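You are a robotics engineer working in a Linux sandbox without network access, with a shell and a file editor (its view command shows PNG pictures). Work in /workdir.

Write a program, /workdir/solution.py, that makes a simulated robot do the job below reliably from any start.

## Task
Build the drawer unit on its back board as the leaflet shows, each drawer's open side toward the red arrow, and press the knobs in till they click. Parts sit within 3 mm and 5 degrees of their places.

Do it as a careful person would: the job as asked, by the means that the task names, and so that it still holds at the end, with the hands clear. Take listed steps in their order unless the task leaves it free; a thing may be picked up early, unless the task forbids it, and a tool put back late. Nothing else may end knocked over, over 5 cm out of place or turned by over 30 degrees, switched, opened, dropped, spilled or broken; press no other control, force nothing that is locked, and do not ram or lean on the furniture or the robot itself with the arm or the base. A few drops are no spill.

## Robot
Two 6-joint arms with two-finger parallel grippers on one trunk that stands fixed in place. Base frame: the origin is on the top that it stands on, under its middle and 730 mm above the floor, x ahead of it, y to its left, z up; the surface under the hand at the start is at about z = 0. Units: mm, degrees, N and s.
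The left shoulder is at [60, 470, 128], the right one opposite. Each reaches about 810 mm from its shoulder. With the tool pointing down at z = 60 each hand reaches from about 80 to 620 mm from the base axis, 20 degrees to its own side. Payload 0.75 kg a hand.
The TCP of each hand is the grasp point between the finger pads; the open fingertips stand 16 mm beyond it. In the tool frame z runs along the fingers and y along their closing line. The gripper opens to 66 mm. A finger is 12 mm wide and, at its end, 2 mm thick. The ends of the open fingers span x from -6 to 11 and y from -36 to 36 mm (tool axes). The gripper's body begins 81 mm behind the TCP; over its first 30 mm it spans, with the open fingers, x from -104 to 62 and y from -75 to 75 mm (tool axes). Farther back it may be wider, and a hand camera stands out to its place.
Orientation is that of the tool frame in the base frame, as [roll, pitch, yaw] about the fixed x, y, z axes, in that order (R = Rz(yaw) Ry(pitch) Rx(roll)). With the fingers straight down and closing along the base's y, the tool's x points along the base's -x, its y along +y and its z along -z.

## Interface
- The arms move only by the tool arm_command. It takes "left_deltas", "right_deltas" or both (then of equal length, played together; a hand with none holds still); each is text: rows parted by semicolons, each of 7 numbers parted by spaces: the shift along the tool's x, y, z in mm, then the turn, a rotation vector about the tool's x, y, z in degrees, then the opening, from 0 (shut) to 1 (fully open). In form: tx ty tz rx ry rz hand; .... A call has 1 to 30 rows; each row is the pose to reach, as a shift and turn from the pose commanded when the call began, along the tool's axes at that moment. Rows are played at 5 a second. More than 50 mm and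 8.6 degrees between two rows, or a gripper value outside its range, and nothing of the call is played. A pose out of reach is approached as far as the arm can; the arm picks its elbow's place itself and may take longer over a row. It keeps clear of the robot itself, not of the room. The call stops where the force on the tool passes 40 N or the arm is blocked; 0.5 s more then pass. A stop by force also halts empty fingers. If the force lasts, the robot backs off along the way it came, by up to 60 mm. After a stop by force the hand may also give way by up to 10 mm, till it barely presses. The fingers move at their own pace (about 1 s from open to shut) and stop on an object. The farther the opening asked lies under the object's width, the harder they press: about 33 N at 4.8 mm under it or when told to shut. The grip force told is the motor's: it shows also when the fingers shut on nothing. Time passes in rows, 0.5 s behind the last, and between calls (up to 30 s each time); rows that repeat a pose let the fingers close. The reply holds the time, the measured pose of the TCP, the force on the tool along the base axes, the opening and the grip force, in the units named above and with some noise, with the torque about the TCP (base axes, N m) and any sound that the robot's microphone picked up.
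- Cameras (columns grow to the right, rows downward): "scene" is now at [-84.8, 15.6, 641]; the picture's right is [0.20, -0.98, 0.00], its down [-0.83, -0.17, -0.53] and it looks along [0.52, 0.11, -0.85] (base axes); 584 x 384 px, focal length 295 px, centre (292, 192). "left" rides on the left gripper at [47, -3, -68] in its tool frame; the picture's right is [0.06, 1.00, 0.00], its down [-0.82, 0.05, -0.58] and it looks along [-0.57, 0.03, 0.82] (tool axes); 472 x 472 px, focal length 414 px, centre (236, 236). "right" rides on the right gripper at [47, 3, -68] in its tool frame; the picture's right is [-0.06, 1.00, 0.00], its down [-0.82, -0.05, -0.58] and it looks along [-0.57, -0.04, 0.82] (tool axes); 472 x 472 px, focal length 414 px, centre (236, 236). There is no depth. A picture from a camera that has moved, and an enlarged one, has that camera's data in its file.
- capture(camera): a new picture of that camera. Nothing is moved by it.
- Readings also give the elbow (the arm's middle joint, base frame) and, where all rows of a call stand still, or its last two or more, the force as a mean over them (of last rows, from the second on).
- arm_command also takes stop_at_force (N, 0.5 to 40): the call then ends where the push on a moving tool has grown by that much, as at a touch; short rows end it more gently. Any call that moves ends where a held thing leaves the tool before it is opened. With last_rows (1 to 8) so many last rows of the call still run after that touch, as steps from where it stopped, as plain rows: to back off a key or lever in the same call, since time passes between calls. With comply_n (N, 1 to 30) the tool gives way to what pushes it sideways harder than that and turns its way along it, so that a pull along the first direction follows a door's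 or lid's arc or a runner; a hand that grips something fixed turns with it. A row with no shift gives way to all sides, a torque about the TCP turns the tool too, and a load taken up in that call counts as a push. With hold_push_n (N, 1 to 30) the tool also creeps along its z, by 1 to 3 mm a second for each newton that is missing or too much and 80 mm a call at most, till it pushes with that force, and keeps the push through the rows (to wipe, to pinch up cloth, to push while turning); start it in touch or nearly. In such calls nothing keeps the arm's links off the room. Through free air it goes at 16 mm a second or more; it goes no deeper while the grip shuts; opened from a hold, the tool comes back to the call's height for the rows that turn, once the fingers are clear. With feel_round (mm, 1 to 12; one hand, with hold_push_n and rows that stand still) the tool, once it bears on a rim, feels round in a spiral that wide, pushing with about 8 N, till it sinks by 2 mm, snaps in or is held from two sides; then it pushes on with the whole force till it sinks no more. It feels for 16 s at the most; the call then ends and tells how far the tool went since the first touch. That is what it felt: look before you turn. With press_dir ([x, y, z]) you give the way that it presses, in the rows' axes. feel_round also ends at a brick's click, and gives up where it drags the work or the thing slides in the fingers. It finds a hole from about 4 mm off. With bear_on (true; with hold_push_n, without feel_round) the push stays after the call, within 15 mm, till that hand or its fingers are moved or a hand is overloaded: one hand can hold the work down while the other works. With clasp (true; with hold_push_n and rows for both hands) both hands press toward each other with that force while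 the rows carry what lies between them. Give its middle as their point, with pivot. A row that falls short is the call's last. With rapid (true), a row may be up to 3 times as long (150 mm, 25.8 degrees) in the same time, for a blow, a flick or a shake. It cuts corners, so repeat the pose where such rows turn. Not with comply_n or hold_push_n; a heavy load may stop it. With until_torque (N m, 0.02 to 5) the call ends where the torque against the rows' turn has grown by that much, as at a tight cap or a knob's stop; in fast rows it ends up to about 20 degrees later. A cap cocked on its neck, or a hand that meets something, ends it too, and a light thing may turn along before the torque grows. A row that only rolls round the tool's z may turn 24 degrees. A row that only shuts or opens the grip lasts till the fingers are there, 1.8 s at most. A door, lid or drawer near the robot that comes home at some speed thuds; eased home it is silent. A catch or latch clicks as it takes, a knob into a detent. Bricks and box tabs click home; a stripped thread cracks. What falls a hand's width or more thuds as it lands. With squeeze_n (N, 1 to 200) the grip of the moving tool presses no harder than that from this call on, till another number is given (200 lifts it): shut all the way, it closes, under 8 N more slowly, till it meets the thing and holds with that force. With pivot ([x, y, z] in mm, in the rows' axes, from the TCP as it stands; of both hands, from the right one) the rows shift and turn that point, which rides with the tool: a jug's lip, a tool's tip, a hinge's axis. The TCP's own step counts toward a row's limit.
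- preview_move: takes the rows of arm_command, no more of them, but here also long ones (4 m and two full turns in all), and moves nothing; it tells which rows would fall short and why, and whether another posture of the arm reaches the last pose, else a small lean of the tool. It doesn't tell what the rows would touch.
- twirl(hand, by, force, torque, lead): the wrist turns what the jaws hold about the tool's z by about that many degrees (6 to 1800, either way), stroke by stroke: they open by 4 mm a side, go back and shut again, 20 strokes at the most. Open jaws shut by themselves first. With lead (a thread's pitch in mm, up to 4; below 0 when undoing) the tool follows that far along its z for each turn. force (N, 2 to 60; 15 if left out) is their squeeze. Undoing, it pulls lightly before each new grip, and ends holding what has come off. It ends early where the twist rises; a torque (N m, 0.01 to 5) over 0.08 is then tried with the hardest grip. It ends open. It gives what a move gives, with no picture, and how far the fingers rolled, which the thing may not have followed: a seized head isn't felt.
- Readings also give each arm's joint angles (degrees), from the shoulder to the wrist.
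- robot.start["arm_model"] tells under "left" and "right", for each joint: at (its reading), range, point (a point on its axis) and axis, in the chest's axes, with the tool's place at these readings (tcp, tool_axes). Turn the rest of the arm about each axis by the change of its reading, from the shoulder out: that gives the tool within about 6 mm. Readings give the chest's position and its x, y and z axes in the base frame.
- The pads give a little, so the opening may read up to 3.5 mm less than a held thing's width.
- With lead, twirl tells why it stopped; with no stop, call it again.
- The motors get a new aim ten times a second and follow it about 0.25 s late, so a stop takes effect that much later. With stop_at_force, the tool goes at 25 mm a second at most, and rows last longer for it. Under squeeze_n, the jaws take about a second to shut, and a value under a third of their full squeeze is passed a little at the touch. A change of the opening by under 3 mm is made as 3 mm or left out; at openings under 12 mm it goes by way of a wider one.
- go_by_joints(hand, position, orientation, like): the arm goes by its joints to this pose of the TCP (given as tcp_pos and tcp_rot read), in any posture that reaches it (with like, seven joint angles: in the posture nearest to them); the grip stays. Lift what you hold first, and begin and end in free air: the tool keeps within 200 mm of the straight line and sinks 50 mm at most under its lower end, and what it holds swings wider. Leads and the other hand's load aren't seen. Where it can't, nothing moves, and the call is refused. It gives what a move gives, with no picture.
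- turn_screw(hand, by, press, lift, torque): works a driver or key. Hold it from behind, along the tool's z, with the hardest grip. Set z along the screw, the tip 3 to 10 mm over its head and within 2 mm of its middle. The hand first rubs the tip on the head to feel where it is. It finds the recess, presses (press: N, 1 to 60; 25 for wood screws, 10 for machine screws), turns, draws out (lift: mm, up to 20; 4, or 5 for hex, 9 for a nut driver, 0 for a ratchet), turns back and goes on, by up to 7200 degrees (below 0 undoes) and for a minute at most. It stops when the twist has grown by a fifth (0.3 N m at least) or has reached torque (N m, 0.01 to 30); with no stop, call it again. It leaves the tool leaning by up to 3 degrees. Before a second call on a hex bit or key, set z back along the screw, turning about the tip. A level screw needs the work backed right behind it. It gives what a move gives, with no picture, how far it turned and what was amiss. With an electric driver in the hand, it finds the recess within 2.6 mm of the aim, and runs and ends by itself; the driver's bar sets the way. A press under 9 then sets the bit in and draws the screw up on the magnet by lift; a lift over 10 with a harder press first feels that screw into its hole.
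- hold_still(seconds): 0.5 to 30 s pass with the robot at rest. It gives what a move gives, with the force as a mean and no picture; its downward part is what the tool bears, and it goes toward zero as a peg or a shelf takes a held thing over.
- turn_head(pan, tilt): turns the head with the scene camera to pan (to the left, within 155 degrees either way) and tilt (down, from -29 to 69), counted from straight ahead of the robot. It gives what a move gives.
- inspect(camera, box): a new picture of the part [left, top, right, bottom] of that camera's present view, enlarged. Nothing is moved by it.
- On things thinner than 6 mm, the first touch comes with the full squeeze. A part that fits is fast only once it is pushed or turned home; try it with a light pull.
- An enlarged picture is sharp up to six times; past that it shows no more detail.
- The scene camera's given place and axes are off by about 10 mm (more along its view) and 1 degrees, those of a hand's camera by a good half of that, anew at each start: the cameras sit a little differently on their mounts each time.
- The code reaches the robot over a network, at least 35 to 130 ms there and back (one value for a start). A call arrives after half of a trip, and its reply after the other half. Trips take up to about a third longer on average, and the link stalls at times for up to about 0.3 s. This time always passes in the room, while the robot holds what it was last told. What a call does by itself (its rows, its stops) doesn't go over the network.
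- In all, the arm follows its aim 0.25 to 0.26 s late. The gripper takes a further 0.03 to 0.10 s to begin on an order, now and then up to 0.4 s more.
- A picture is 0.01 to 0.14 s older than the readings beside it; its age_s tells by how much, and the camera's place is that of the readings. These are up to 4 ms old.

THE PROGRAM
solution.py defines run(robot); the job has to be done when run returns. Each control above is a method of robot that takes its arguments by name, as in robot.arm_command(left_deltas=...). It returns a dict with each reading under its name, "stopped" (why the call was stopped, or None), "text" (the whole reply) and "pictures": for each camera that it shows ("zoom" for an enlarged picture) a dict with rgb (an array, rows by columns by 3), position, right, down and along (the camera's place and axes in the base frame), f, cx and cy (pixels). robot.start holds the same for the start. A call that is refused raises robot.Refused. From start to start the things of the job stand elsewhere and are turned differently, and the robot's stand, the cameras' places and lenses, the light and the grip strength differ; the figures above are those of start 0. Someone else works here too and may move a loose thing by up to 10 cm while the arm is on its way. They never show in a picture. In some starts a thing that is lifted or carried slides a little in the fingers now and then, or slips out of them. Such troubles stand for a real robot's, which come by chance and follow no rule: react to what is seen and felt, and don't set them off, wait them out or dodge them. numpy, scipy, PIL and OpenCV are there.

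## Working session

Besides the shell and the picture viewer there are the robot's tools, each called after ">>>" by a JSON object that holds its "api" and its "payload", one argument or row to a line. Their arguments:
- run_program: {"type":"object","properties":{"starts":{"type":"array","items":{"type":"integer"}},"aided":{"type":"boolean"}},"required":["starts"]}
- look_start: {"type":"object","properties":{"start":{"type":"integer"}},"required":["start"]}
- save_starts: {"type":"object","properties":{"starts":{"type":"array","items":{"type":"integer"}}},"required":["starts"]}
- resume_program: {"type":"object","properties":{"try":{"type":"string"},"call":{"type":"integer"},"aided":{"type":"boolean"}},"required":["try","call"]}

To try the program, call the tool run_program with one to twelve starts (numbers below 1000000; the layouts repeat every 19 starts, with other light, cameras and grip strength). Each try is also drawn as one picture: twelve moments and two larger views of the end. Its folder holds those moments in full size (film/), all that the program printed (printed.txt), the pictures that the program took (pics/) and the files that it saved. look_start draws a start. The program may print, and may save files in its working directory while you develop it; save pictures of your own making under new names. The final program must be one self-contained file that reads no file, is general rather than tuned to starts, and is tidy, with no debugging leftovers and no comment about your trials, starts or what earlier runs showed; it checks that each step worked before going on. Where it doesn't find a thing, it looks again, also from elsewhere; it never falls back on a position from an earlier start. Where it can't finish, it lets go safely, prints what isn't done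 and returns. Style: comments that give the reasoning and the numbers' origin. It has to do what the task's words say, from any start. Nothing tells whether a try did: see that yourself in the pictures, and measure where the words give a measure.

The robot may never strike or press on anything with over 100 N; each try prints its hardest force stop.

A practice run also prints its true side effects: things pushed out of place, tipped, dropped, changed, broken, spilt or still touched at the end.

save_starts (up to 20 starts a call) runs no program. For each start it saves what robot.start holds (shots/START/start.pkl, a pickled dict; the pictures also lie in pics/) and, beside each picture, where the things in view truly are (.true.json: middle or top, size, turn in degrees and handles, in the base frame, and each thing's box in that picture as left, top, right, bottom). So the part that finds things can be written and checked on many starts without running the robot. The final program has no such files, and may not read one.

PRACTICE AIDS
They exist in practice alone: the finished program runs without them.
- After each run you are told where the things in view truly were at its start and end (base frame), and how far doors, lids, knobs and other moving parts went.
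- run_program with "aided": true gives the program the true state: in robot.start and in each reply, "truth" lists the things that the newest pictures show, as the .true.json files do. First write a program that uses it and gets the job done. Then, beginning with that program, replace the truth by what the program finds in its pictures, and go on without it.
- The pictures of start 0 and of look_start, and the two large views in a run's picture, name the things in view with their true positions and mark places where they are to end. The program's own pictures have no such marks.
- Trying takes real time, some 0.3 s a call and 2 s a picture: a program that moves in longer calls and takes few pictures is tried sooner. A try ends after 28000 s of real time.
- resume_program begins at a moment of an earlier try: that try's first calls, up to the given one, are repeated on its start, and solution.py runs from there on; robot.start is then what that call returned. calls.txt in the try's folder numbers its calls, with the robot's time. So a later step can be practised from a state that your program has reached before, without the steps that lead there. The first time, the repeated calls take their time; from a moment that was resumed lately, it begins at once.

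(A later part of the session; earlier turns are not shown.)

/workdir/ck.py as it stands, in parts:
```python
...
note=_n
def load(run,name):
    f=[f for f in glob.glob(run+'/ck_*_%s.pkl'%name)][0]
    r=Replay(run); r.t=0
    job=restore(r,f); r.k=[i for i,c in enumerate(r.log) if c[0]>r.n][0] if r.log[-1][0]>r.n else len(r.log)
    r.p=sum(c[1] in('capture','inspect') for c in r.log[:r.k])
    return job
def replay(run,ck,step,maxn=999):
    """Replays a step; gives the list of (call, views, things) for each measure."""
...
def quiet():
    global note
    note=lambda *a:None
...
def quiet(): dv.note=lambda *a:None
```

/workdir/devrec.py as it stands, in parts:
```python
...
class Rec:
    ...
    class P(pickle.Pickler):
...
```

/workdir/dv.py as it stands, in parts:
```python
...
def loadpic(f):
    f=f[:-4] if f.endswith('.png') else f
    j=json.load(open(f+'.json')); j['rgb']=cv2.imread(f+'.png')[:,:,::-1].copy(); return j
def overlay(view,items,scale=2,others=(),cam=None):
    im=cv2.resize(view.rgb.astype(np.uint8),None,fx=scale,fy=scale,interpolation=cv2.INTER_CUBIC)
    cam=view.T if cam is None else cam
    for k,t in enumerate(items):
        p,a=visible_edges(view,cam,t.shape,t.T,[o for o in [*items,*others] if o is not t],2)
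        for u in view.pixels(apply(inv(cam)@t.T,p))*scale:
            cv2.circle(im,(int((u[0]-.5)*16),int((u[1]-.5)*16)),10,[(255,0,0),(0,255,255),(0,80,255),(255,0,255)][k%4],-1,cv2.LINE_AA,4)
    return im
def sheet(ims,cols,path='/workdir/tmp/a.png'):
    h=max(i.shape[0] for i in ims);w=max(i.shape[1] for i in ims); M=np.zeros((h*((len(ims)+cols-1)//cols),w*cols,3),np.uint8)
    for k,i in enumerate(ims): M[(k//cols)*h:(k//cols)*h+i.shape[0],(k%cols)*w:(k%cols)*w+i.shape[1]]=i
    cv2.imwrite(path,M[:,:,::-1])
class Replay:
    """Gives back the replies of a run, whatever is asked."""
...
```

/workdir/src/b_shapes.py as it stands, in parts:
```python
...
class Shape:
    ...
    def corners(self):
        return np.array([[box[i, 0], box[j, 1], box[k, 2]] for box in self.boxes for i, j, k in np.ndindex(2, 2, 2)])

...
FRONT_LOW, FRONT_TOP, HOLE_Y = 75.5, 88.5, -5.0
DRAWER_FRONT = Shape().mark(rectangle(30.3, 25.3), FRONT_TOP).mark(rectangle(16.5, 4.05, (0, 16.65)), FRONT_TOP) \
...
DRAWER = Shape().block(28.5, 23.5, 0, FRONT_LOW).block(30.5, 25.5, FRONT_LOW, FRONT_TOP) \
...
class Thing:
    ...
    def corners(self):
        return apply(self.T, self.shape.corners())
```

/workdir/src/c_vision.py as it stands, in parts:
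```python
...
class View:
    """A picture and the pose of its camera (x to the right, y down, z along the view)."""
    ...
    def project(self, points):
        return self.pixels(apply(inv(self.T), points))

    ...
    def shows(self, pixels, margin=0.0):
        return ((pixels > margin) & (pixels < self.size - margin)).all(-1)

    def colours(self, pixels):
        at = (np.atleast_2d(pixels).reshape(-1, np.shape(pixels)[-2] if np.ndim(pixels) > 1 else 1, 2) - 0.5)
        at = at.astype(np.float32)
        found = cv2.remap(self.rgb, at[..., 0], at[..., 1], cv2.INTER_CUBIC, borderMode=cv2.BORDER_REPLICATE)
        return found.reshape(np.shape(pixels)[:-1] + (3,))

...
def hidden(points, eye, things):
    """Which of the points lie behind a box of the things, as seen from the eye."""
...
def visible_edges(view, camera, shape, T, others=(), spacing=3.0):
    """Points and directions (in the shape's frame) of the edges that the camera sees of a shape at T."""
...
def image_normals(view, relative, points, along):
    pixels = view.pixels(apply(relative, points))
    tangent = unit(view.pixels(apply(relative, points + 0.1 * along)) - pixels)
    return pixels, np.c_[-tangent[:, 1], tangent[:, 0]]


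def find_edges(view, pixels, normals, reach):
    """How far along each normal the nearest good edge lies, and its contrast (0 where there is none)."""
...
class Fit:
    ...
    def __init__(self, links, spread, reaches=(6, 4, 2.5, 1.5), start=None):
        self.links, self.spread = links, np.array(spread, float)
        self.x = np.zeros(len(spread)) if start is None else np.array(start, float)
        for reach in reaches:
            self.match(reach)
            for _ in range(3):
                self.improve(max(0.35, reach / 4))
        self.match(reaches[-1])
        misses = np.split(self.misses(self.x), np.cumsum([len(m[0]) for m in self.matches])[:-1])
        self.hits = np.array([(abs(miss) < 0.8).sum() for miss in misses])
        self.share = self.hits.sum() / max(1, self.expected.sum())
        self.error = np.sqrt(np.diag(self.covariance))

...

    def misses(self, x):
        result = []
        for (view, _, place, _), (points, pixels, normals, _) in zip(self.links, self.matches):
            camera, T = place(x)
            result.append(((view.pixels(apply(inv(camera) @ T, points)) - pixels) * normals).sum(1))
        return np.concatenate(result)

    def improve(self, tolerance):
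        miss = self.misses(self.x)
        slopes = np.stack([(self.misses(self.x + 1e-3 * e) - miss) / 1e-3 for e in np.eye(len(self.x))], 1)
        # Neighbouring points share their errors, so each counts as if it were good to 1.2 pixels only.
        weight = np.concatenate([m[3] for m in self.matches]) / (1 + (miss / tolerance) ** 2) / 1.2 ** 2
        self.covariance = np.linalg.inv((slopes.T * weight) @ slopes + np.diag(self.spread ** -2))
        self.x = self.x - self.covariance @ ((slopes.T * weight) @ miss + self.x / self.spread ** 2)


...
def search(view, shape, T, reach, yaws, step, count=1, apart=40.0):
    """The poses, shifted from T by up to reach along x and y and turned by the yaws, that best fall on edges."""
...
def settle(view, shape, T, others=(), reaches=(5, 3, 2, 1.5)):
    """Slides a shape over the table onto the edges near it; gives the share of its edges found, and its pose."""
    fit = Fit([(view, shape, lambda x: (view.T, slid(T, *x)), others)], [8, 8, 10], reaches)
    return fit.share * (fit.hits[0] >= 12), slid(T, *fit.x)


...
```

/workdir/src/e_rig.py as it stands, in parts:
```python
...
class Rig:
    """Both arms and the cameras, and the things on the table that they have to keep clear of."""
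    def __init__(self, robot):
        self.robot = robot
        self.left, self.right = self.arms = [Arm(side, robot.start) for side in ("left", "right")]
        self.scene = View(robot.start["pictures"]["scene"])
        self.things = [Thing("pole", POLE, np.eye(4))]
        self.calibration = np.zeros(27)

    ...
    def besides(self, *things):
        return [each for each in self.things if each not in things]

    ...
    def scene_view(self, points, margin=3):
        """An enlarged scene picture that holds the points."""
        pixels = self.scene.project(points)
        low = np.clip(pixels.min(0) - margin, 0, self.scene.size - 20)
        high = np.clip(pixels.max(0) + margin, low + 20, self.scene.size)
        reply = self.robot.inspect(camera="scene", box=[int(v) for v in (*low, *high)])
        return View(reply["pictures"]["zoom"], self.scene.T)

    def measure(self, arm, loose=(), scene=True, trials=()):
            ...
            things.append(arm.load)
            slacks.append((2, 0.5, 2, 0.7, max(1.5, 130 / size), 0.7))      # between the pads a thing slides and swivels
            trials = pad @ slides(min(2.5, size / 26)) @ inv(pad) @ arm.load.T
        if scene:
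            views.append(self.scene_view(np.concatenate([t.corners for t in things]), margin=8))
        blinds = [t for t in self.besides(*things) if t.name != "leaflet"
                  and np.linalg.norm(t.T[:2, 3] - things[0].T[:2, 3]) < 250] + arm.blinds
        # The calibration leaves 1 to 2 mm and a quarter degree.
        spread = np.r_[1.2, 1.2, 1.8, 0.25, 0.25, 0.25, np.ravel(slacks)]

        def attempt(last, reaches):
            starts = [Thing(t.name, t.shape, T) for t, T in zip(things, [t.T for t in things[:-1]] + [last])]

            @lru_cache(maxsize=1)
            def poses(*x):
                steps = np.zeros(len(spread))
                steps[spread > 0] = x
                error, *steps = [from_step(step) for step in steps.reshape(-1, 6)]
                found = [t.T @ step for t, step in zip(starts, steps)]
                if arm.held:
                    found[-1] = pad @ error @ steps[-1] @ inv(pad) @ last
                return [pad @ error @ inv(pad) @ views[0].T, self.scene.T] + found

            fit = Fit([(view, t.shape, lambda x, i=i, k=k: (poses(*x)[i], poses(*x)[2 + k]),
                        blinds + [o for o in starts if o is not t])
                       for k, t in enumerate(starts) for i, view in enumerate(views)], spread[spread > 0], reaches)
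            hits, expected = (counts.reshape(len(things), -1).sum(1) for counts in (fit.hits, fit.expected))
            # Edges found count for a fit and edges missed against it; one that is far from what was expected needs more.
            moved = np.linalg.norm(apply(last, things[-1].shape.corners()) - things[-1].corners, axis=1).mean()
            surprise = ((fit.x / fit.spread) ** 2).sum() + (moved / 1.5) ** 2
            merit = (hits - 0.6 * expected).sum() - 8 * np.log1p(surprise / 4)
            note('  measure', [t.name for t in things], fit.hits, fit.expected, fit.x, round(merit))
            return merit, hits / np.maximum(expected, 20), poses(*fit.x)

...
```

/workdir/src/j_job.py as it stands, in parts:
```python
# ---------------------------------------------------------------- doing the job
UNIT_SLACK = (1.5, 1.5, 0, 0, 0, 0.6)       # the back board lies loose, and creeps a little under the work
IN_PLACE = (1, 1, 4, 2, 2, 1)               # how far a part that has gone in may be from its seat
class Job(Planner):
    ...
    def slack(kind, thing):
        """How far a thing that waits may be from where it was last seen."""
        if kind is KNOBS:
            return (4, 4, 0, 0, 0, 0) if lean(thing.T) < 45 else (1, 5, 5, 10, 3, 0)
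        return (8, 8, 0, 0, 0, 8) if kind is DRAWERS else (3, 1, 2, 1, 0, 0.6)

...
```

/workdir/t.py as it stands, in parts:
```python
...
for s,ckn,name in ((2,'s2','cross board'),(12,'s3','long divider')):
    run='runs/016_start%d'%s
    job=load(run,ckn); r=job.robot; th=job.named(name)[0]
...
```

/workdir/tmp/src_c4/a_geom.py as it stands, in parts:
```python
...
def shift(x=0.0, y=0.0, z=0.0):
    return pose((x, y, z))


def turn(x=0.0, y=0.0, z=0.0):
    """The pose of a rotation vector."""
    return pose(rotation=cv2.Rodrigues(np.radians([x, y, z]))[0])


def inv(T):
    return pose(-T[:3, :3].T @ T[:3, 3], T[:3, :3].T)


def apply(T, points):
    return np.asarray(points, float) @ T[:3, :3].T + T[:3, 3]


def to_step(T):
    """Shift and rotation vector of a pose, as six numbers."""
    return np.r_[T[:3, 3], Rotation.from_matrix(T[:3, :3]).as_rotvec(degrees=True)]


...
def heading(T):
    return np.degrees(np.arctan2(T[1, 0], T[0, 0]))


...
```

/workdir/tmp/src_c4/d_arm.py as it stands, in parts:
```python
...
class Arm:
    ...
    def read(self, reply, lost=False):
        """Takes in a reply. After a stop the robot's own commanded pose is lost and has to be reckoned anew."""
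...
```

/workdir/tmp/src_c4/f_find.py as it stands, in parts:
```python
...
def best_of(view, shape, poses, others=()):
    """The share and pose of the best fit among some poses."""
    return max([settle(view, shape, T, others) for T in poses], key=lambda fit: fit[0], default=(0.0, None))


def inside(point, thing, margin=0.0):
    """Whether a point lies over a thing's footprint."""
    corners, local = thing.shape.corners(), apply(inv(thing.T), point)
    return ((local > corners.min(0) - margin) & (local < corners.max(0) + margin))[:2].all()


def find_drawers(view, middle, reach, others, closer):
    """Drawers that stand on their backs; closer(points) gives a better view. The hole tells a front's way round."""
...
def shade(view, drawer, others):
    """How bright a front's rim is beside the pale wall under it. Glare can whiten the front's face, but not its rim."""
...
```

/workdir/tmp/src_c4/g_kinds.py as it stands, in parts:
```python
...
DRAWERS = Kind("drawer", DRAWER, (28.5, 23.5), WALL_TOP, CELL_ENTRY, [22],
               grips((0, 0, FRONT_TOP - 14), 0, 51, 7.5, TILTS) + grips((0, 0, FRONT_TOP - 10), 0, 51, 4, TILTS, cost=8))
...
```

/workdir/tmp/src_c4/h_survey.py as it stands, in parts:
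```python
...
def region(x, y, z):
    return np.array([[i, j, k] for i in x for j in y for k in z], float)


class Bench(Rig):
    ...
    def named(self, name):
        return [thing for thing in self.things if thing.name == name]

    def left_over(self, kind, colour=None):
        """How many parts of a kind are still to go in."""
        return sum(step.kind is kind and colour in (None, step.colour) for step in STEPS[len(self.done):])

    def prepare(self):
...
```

View /workdir/tmp/a.png

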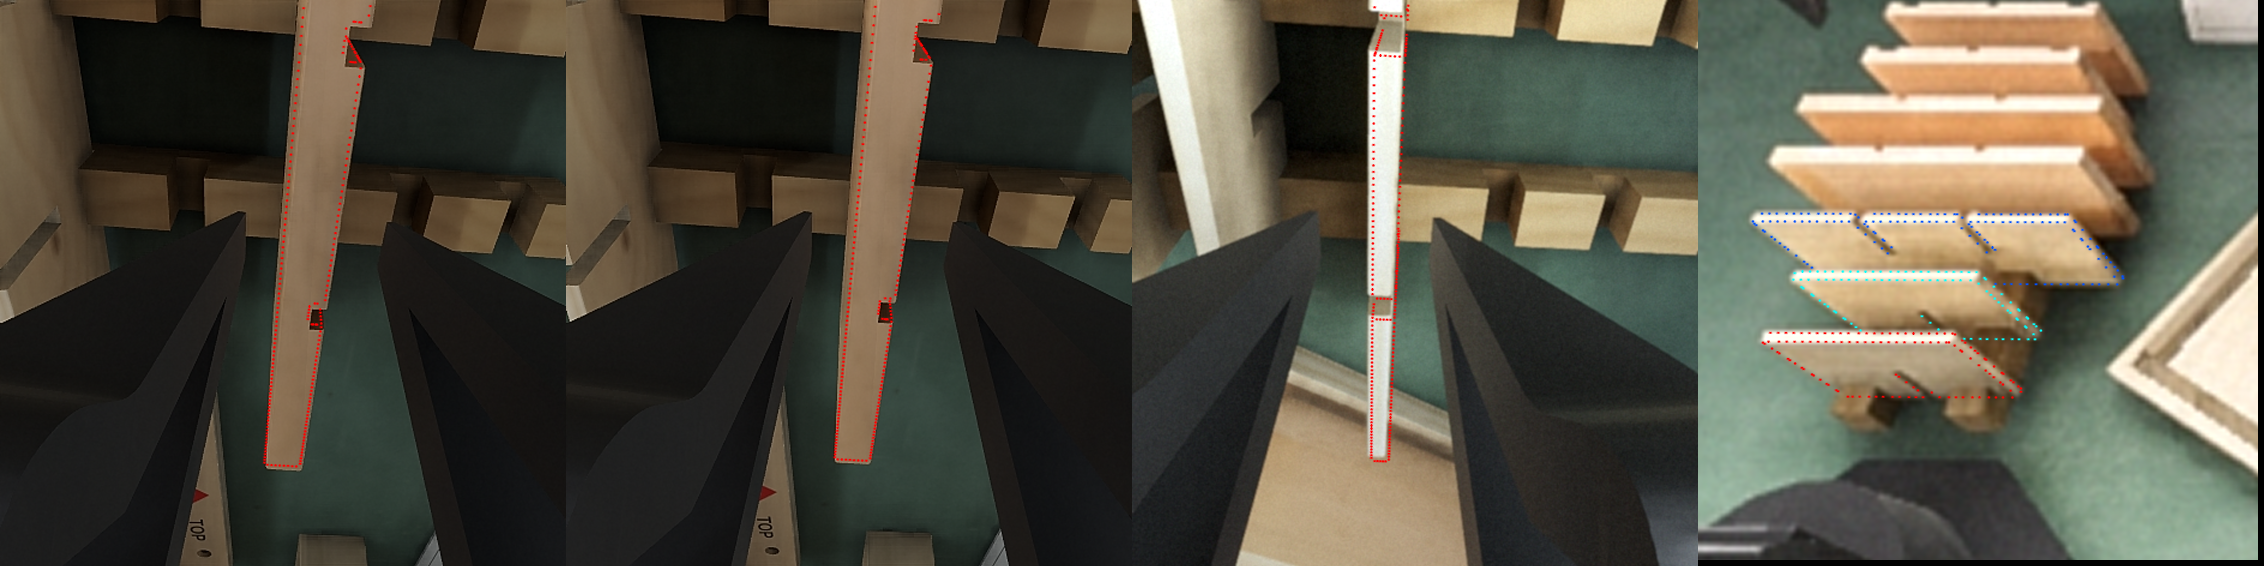

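```bash
cd /workdir && cat > ed.py <<'E'
def sub(f,a,b,n=1):
    s=open('/workdir/src/'+f).read(); assert s.count(a)>=1,(f,a); open('/workdir/src/'+f,'w').write(s.replace(a,b) if n==0 else s.replace(a,b,n))
def between(f,a,b,new):
    """Replaces from a up to (not including) b."""
    s=open('/workdir/src/'+f).read(); i=s.index(a); j=s.index(b,i) if b else len(s); open('/workdir/src/'+f,'w').write(s[:i]+new+s[j:])
E
python3 - <<'E'
from ed import *
between('c_vision.py','''        misses = np.split(self.misses(self.x)''','''    def misses(self, x):''','''        on_edge = [abs(miss) < 0.8 for miss in np.split(self.misses(self.x), np.cumsum([len(m[0]) for m in self.matches])[:-1])]
        self.hits = np.array([each.sum() for each in on_edge])
        self.share = self.hits.sum() / max(1, self.expected.sum())
        # To choose between fits: edges found count for a fit, and edges missed against it.
        self.merit = np.concatenate([m[4][each] for m, each in zip(self.matches, on_edge)]).sum() - 0.6 * self.votes

    def match(self, reach):
        self.matches, self.expected, self.votes = [], np.zeros(len(self.links), int), 0.0
        for k, (view, shape, place, others) in enumerate(self.links):
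            camera, T = place(self.x)
            points, along = visible_edges(view, camera, shape, T, others)
            pixels, normals = image_normals(view, inv(camera) @ T, points, along)
            # The shapes are true to about a third of a millimetre, which is more than a pixel close to a camera.
            coarse = np.maximum(0.35 * view.f / apply(inv(camera) @ T, points)[:, 2], 1.0)
            offset, contrast = find_edges(view, pixels, normals, np.maximum(reach, 1.5 * coarse))
            # The points of one straight edge share their error, so together they count as 12 at the most.
            lines = np.round(np.c_[9 * along, np.cross(points, along) / 3]) @ 101.0 ** np.arange(6)
            _, line, counts = np.unique(lines, return_inverse=True, return_counts=True)
            votes, good = 1 / (1 + counts[line] / 12), contrast > 0
            self.expected[k], self.votes = len(points), self.votes + votes.sum()
            self.matches.append((points[good], (pixels + offset[:, None] * normals)[good],
                                 (normals / coarse[:, None])[good], np.minimum(contrast[good] / 25, 1.0), votes[good]))

''')
sub('c_vision.py',"(points, pixels, normals, _) in zip","(points, pixels, normals, *_) in zip")
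sub('c_vision.py','''        # Neighbouring points share their errors, so each counts as if it were good to 1.2 pixels only.
        weight = np.concatenate([m[3] for m in self.matches]) / (1 + (miss / tolerance) ** 2) / 1.2 ** 2
''','''        # An edge of good contrast is found to about 0.8 pixels.
        weight = np.concatenate([m[3] * m[4] for m in self.matches]) / (1 + (miss / tolerance) ** 2) / 0.8 ** 2
''')
sub('e_rig.py','''            # Edges found count for a fit and edges missed against it; one that is far from what was expected needs more.
''','''            # A fit that is far from what was expected has to be clearly better.
''')
sub('e_rig.py',"merit = (hits - 0.6 * expected).sum() - 8 * np.log1p(surprise / 4)","merit = fit.merit - 3 * np.log1p(surprise / 4)")
sub('j_job.py',"(3, 1, 2, 1, 0, 0.6)","(1.5, 1, 1, 1.5, 0, 0.5)")
E
grep -n "\.error" src/*.py; cat > tm.py <<'E'
from ck import *
import dv
rows=[]
def nt(*a):
    if a[0]=='  measure': rows.append(a)
dv.note=nt
M=Rig.measure
def measure(self,arm,loose=(),**k):
    rows.clear(); before=arm.held and arm.held.T.copy(); t=time.time(); r=M(self,arm,loose,**k)
    b=max(rows,key=lambda a:a[-1])
    print(s,b[1][-1][:5],' '.join('%d/%d'%p for p in zip(b[2],b[3])),[a[-1] for a in rows], b[4][:3].round(1), (to_step(inv(before)@arm.held.T).round(1) if arm.held else ''), '' if r else 'FAIL')
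    return r
Rig.measure=measure
for s,L in ((0,[('s0',1,1),('s2',3,6)]),(2,[('s2',3,1),('s4',5,2)]),(12,[('s1',2,7),('s3',4,8),('s4',5,5)])):
  for ck_,st,n in L:
    try: job,o=replay('runs/016_start%d'%s,ck_,st,n)
    except IndexError: continue
E
python3 tm.py | grep -v Keyb | sed 's/  */ /g'
```

```text
0 side 153/177 [15, 15] [ 0.4 -0.3 0.1] 
0 cross 194/209 [17, 17] [ 0.2 -0.4 0.2] 
0 cross 143/170 358/375 [39, 39] [-0. 0. -0.] [-0.5 0. 0.3 0.2 0.1 -0. ] 
0 cross 20/33 941/1067 153/171 213/221 [84, 85] [-0.4 -0.1 -0.2] [-0.1 -0.1 0.2 0. -0.1 0. ] 
0 cross 78/90 969/1110 160/172 217/226 [96, 95] [-0.2 0.2 -0.2] [-0. 0. 0. -0. -0.1 0.1] 
0 cross 190/195 875/1035 161/173 189/198 [87, 90] [ 0.1 -0.3 0.2] [-0.7 -0.4 0.1 -0.3 0.5 0.6] 
0 cross 95/110 947/1085 156/174 219/227 [95, 93] [ 0.1 0.2 -0.1] [ 0. 0.2 -0.2 0.1 0.1 -0. ] 
2 cross 192/210 [16, 16] [ 0.2 -0.7 1. ] 
2 short 100/124 [8, 7] [ 0.2 -0.5 -0.4] 
2 short 113/143 121/184 [13, 14, 14, 11, -8, 4] [ 0.3 -0.4 0. ] [-1.1 0.1 0.4 0.2 0.2 0. ] 
12 cross 155/192 [12, 12] [-0. 0.2 -1. ] 
12 cross 161/174 299/373 [31, 31] [-0.1 0.3 -0.2] [ 0.5 0.7 0.4 0.5 0.1 -0.3] 
12 cross 237/279 780/831 151/171 279/289 [121, 123] [ 0.3 0.3 -0.8] [-0.1 0.2 0. 0.2 0.1 0.1] 
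12 cross 143/233 808/854 154/172 258/271 [105, 105] [-0.2 0.5 0.5] [ 1.5 -0.5 0.2 -0.6 -1.6 -0.2] 
12 cross 249/314 668/959 160/170 241/248 [78, 77] [ 0.4 -0. 0. ] [-0.3 -0.4 -0.2 -0.4 0.4 0.1] 
12 cross 188/217 891/982 159/170 204/216 [123, 122] [-0.5 0.5 0.4] [-0.6 0. 0.3 0. 0.3 0. ] 
12 cross 156/176 774/848 162/172 92/99 [97, 97] [-0.2 0.2 0.3] [-0.4 -0.4 0.1 -0.6 0.3 0.1] 
12 long 141/214 [6, 6, 5, -7, -1, -14] [-0.2 0.4 -0.7] 
12 long 140/208 377/421 [33, 20] [-0.1 0.4 -0.1] [0.4 0.9 0. 0.7 0. 0.2] 
12 long 443/483 906/992 165/208 363/377 [156, 156] [-0.2 0.8 -0.7] [-0.6 -0.3 0.1 -0.3 0.4 -0.2] 
12 long 482/548 946/1029 170/204 342/370 [151, 150] [ 0.1 0.5 -0.1] [ 1.4 -0.5 0.1 -0.5 -1.4 -0.6] 
12 long 384/538 937/1009 156/208 239/271 [128, 128] [ 0.5 -0.4 -0. ] [ 0.3 0.2 0. 0.1 -0.3 0.3] 
12 long 319/453 1048/1117 161/208 205/235 [129, 128] [0. 0.3 0.2] [-0.3 0.3 0.2 0.2 0.2 0.3] 
12 long 207/242 1043/1113 161/207 145/204 [118, 105, 112, 96, 97, 109] [-0.2 0.3 -0.1] [-0.8 0.3 0.1 0.3 0.8 0.2] 
12 long 412/502 1117/1165 147/201 204/213 [138, 153] [-0.3 -0.5 0.1] 
12 short 72/92 [5, 5, 4, -6, 1, -4] [-0.6 0.2 -0.1] 
12 short 75/111 186/266 [9, 9, 9, 5, -11, -10] [-0.3 0.6 -0.3] [ 0.3 1. -0.2 0.7 0.3 -0. ] 
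12 short 625/788 1086/1180 101/112 122/129 [152, 151] [-0.2 0.7 -0.1] [-0.1 -0.5 0. -0.3 0.4 0.1] 
12 short 477/721 956/1045 98/108 102/113 [113, 113] [ 0.4 -0.2 0.8] [ 1.6 0.1 -1. -0.1 -1.8 0.2] 
12 short 477/608 958/1016 95/111 34/41 [121, 123] [ 0.1 0.2 -0.6] [-0.5 0.3 0.1 0.3 0.5 -0.2] 
```

```bash
cd /workdir && sed -i 's/np.r_\[1.2, 1.2, 1.8, 0.25, 0.25, 0.25,/np.r_[1.2, 1.2, 1.5, 0.5, 0.5, 0.5,/' src/e_rig.py && sed -i "s/b\[4\]\[:3\].round(1)/b[4][:6].round(1)/; s/for s,L in .*/for s,L in ((12,[('s1',2,4),('s3',4,6),('s4',5,5)]),):/" tm.py && python3 tm.py | grep -v Keyb | sed 's/  */ /g'; cat > t.py <<'E'
from ck import *
import dv
def nt(*a):
    if a[0].strip() in('fingers','sight','back board','drawers','rack','strip','tray','leaflet'): out.append('%s %s'%(a[0].strip()[:3],' '.join('%.2f'%x for x in a[1:3] if isinstance(x,float)) if a[0]!='drawers' else len(a[1])))
    if a[0].strip()=='calibration': last[:]=a[1:]
dv.note=nt
for s in (0,2,12,15):
    out=[];last=[]
    r=Replay('runs/016_start%d'%s); r.t=0; r.n=0; job=Job(r)
    try: job.prepare()
    except Exception as e: print(repr(e))
    old=load('runs/016_start%d'%s,'ready')
    print(s,'; '.join(out),'res %.1f'%last[-1],'mount change',to_step(inv(old.left.mount)@job.left.mount).round(2))
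E
python3 t.py
```

```text
12 cross 169/195 [14, 14] [-0. 0.3 -0.7 -0.1 -0.3 -0.1] 
12 cross 160/174 303/373 [33, 32] [-0.2 0.5 -0.2 -0.1 0.1 0.1] [ 0.6 0.6 0.2 0.5 -0. -0.3] 
12 cross 237/279 780/831 152/171 279/288 [123, 123] [ 0.3 0.2 -0.8 -0. 0.1 -0. ] [ 0.1 0.3 -0.1 0.3 -0. 0.1] 
12 cross 142/231 807/853 154/172 260/273 [105, 105] [-0.2 0.5 0.5 -0.1 -0. 0. ] [ 1.5 -0.5 0.2 -0.6 -1.6 -0.2] 
12 long 151/220 [6, 8, 8, -7, -1, -15] [-0.2 0.4 -0.4 -0.1 -0.3 0. ] 
12 long 154/206 367/417 [35, 22] [-0.5 0.5 -0.1 -0.2 -0.1 0.1] [ 0.4 0.8 -0.1 0.6 0. 0.3] 
12 long 440/482 908/994 164/206 362/376 [156, 156] [-0.2 0.8 -0.6 0.2 -0.2 -0.2] [-0.2 -0.3 -0.1 -0.2 0.2 -0.3] 
12 long 477/545 945/1028 173/204 342/370 [151, 148] [ 0.1 0.5 -0.1 0.1 -0. -0.1] [ 1.4 -0.5 0.1 -0.5 -1.4 -0.6] 
12 long 387/536 936/1008 159/209 236/270 [130, 131] [ 0.5 -0.4 -0.1 -0.2 0.3 -0.1] [ 0.3 0.2 0. 0.1 -0.3 0.3] 
12 long 321/457 1048/1118 162/208 202/235 [129, 130] [ 0. 0.3 0.3 -0.1 -0.1 -0.1] [-0.3 0.3 0.2 0.2 0.2 0.3] 
12 short 72/91 [5, 5, 3, -6, 1, -5] [-0.6 0.3 -0.1 -0. -0.1 0.1] 
12 short 76/111 188/268 [9, 9, 4, 8, 3, -22] [-0.3 0.6 -0.2 0.1 0. -0.2] [ 0.4 1.1 -0.2 0.7 0.3 -0.1] 
12 short 631/790 1085/1181 97/112 121/128 [151, 152] [-0.3 0.6 -0.1 -0.2 0.1 -0.3] [-0.1 -0.5 0.1 -0.3 0.4 0.2] 
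12 short 473/721 954/1043 94/108 105/114 [112, 111] [ 0.4 -0.1 0.8 0.2 -0. 0.2] [ 1.6 -0. -1.1 -0.1 -1.9 0.2] 
12 short 474/606 955/1017 94/110 31/38 [121, 121] [ 0.1 0.2 -0.6 0. 0. -0.1] [-0.8 0.2 0.3 0.2 0.6 -0.2] 
AssertionError((17, 'inspect', 'arm_command'))Traceback (most recent call last):
  File "/workdir/t.py", line 13, in <module>
    print(s,'; '.join(out),'res %.1f'%last[-1],'mount change',to_step(inv(old.left.mount)@job.left.mount).round(2))
                                      ~~~~^^^^
IndexError: list index out of range
```

```bash
cd /workdir && cat > t.py <<'E'
from ck import *
quiet()
ims=[]
for s in (2,12):
    run='runs/016_start%d'%s; job=load(run,'ready'); r=job.robot
    caps=[(c,f) for c,f in zip([c for c in r.log if c[1] in('capture','inspect')],r.files)]
    c,f=max([x for x in caps[:12] if x[0][1]=='inspect'],key=lambda x:x[0][2]['box'][2]-x[0][2]['box'][0])
    v=View(loadpic(f),job.scene.T); t=time.time()
    C=search(v,DRAWER_FRONT,shift(280,-20),(320,380),np.arange(0,360,12),4,count=16)
    R=[best_of(v,DRAWER_FRONT,[T,T@turn(z=180)]) for T in C]
    print(s,c[2]['box'],[(int(T[0,3]),int(T[1,3]),round(float(sh),2)) for sh,T in R],time.time()-t)
    ims.append(overlay(v,[Thing('',DRAWER_FRONT,T) for sh,T in R if sh>0.5],1.6))
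sheet(ims,2)
E
python3 t.py
```

```text
2 [175, 115, 409, 307] [(199, -161, 1.0), (108, -75, 1.0), (321, -204, 1.0), (305, -111, 0.89), (259, 94, 0.51), (408, 3, 0.98), (257, 312, 0.65), (225, 24, 0.37), (257, 151, 0.58), (303, 334, 0.64), (425, 292, 0.52), (261, 46, 0.44), (303, 258, 0.69), (424, 354, 0.53), (382, 347, 0.51), (217, 327, 0.57)] 1.2045347690582275
12 [147, 97, 430, 335] [(289, 29, 1.0), (319, -53, 0.94), (414, -69, 0.86), (405, 21, 0.98), (166, -29, 0.83), (364, -67, 0.65), (481, 52, 0.75), (46, 157, 0.91), (154, 189, 0.55), (492, 246, 0.46), (220, 148, 0.45), (270, 117, 0.49), (347, 19, 0.5), (514, 77, 0.6), (464, 85, 0.66), (204, 287, 0.49)] 1.2314777374267578
```

View /workdir/tmp/a.png

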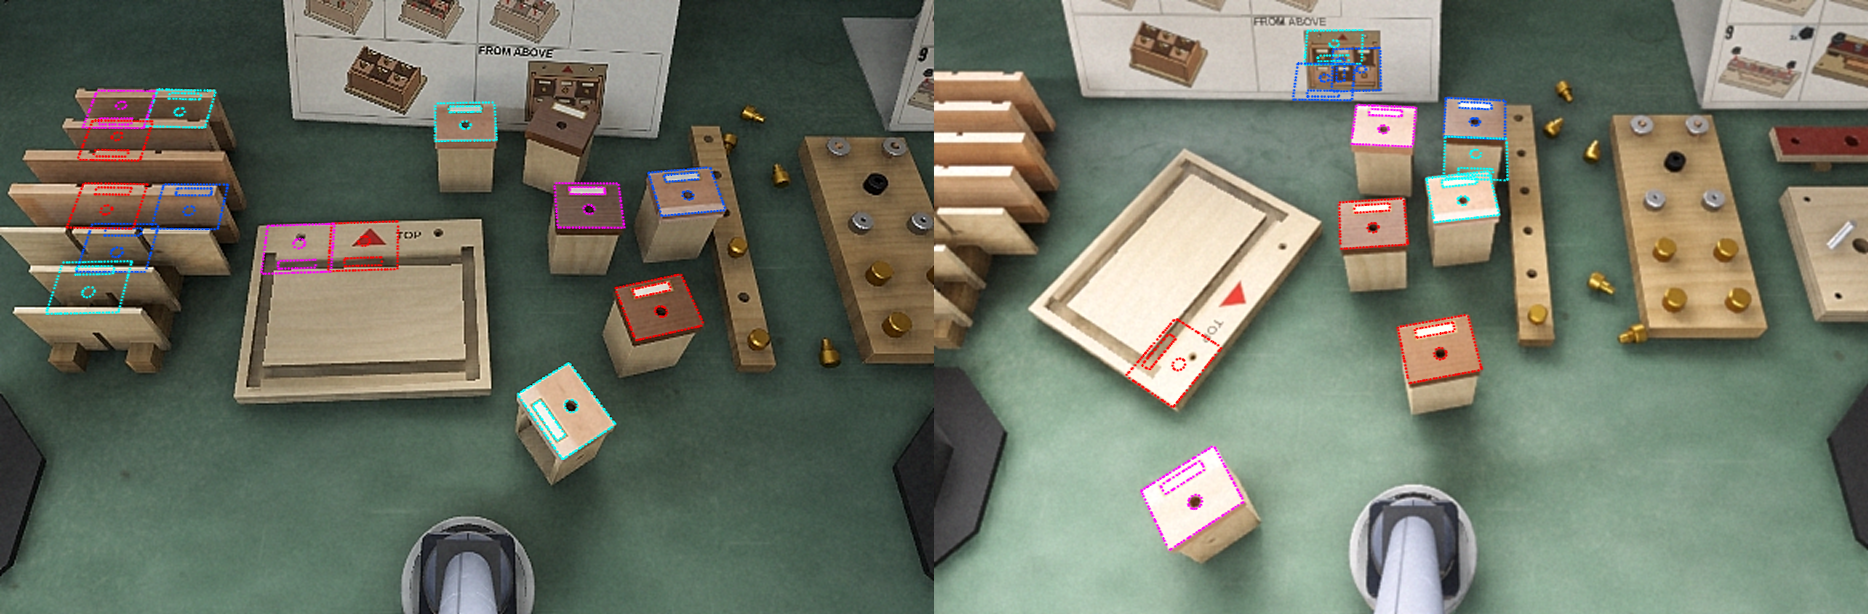

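```bash
cd /workdir && python3 - <<'E'
from ed import *
between('f_find.py','def find_drawers(','def shade(','''def find_drawers(view, others, wanted, closer):
    """Drawers that stand on their backs; closer(points) gives a better view. The hole tells a front's way round."""
    def free(T):
        return not any(inside(T[:3, 3], thing, 20 * (thing.name != "drawer")) for thing in others + drawers) \\
            and not hidden(apply(T, [[0, 0, FRONT_TOP]]), view.T[:3, 3], others)[0]

    def either_way(view, poses):
        return best_of(view, DRAWER_FRONT, [T @ turn(z=yaw) for T in poses for yaw in (0, 180)])

    drawers = []
    poses = search(view, DRAWER_FRONT, shift(280, -20), (320, 380), np.arange(0, 360, 12), 4, count=60, apart=30)
    for share, T in sorted((either_way(view, [T]) for T in list(filter(free, poses))[:20]), key=lambda fit: -fit[0])[:wanted + 4]:
        if len(drawers) < wanted and share > 0.5 and free(T):
            near = closer(apply(T, DRAWER.corners()))
            share, T = either_way(near, [T] + search(near, DRAWER_FRONT, T, (16, 16), np.arange(0, 360, 5), 2, count=2, apart=5))
            note('  front', share, T[:2, 3])
            if share > 0.7 and free(T):
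                drawers.append(Thing("drawer", DRAWER, T))
                drawers[-1].view = near
    for drawer in drawers:
        ratio = shade(drawer.view, drawer, others + [each for each in drawers if each is not drawer])
        note('  shade', float(ratio))
        drawer.colour = "dark" if ratio < 0.62 else "pale" if ratio > 0.74 else None
        del drawer.view
    return drawers


''')
between('h_survey.py','''        view = self.scene_view(region((-20, 570)''','''        # Where one colour''','''        # The whole table first; while some are missing, its quarters, enlarged more.
        quarters = [(x, y) for x in ((-20, 310), (230, 570)) for y in ((-330, 30), (-50, 300))]
        for x, y in [((-20, 570), (-250, 250))] + quarters:
            wanted = self.left_over(DRAWERS) - len(self.named("drawer")) - any(arm.held and arm.held.shape is DRAWER for arm in self.arms)
            if wanted > 0:
                self.things += find_drawers(self.scene_view(region(x, y, (0, 90))), list(self.things), wanted, self.scene_view)
''')
E
cat > t.py <<'E'
from ck import *
import dv
dv.note=lambda *a:out.append('%s%.2f'%(a[0].strip()[0],a[1]))
for s in (0,2,12,15):
    run='runs/016_start%d'%s; job=load(run,'ready'); r=job.robot; out=[]
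    caps=[(c,f) for c,f in zip([c for c in r.log if c[1] in('capture','inspect')],r.files)]
    c,f=max([x for x in caps[:12] if x[0][1]=='inspect'],key=lambda x:x[0][2]['box'][2]-x[0][2]['box'][0])
    v=View(loadpic(f),job.scene.T); t=time.time()
    Z=[View(loadpic(f),job.scene.T) for c,f in caps[:20] if c[1]=='inspect']
    def closer(P):
        return max([z for z in Z if z.shows(z.project(P[P[:,2]>70])).all()],key=lambda z:z.f)
    D=find_drawers(v,job.besides(*job.named('drawer')),6,closer)
    print(s,out,[(int(d.T[0,3]),int(d.T[1,3]),round(heading(d.T)),d.colour) for d in D],round(time.time()-t,1))
E
python3 t.py
```

```text
0 ['f0.94', 'f1.00', 'f0.84', 'f0.98', 'f0.80', 'f0.86', 's1.16', 's0.92', 's0.87', 's0.45', 's0.56', 's0.43'] [(287, -183, -87, 'pale'), (142, -40, -102, 'pale'), (422, 29, -84, 'pale'), (157, -149, -120, 'dark'), (261, -39, -115, 'dark'), (411, -67, -55, 'dark')] 2.8
2 ['f0.89', 'f0.92', 'f0.89', 'f0.77', 'f0.88', 'f0.78', 's0.46', 's1.00', 's1.11', 's0.86', 's0.43', 's2.38'] [(199, -161, -77, 'dark'), (108, -75, 32, 'pale'), (321, -204, -84, 'pale'), (408, 3, -89, 'pale'), (305, -111, -90, 'dark'), (453, 81, 65, 'pale')] 2.7
12 ['f0.90', 'f0.99', 'f0.97', 'f0.86', 'f0.76', 'f0.85', 's0.42', 's0.95', 's1.15', 's0.97', 's0.48', 's0.49'] [(289, 29, -86, 'dark'), (405, 21, -94, 'pale'), (319, -53, -83, 'pale'), (46, 157, -56, 'pale'), (414, -69, -93, 'dark'), (166, -29, -79, 'dark')] 3.1
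15 ['f0.74', 'f0.91', 'f0.97', 'f0.81', 'f0.72', 'f0.64', 'f0.74', 's0.83', 's0.98', 's1.10', 's0.46', 's0.50', 's2.12'] [(443, -143, -59, 'pale'), (120, -73, -68, 'pale'), (354, -255, -77, 'pale'), (182, -246, -77, 'dark'), (302, -170, -97, 'dark'), (485, 70, 157, 'pale')] 3.3
```

```bash
cd /workdir && cat > t.py <<'E'
from ck import *
import dv
quiet(); ims=[]
for s in (2,12,15):
    run='runs/016_start%d'%s; job=load(run,'ready'); r=job.robot; out=[]
    caps=[(c,f) for c,f in zip([c for c in r.log if c[1] in('capture','inspect')],r.files)]
    c,f=max([x for x in caps[:12] if x[0][1]=='inspect'],key=lambda x:x[0][2]['box'][2]-x[0][2]['box'][0])
    v=View(loadpic(f),job.scene.T); t=time.time()
    Z=[View(loadpic(f),job.scene.T) for c,f in caps[:20] if c[1]=='inspect']
    def closer(P):
        return max([z for z in Z if z.shows(z.project(P[P[:,2]>70])).all()],key=lambda z:z.f)
    D=find_drawers(v,job.besides(*job.named('drawer')),6,closer)
    for d in D:
        z=closer(d.corners); sh=settle(z,DRAWER_FRONT,d.T)[0]
        g=np.mgrid[-27:28:2,-22:10:2].transpose(1,2,0); P=np.dstack([g,0*g[...,0]+FRONT_TOP]); c=z.colours(z.project(apply(d.T,P))).sum(2)
        ok=np.hypot(g[...,0],g[...,1]+5)>9
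        print(s,int(z.f),round(sh,2),'rough %.2f'%(np.diff(np.percentile(c[ok],[10,90]))[0]/np.median(c[ok])),'body %.2f'%settle(z,DRAWER,d.T,[e for e in D if e is not d])[0])
        if sh<0.82:
            k=2400/z.f; im=overlay(z,[Thing('',DRAWER_FRONT,d.T)],k); p=(z.project(apply(d.T,[[0,0,80]]))[0]*k).astype(int)
            ims.append(im[max(0,p[1]-190):p[1]+190,max(0,p[0]-190):p[0]+190])
sheet(ims,4)
E
python3 t.py
```

```text
2 2218 0.89 rough 0.19 body 0.81
2 1966 0.92 rough 0.05 body 0.88
2 2403 0.89 rough 0.35 body 0.83
2 2472 0.77 rough 0.10 body 0.90
2 2544 0.88 rough 0.16 body 0.90
2 450 0.83 rough 1.23 body 0.42
12 2541 0.9 rough 0.07 body 0.92
12 2601 0.99 rough 0.06 body 0.91
12 2541 0.97 rough 0.15 body 0.91
12 2101 0.86 rough 0.04 body 0.94
12 2601 0.76 rough 0.18 body 0.85
12 2428 0.85 rough 0.08 body 0.82
15 2297 0.74 rough 0.08 body 0.81
15 2248 0.91 rough 0.04 body 0.84
15 2402 0.97 rough 0.27 body 0.77
15 2348 0.81 rough 0.12 body 0.86
15 2516 0.72 rough 0.14 body 0.79
15 461 0.73 rough 1.19 body 0.42
```

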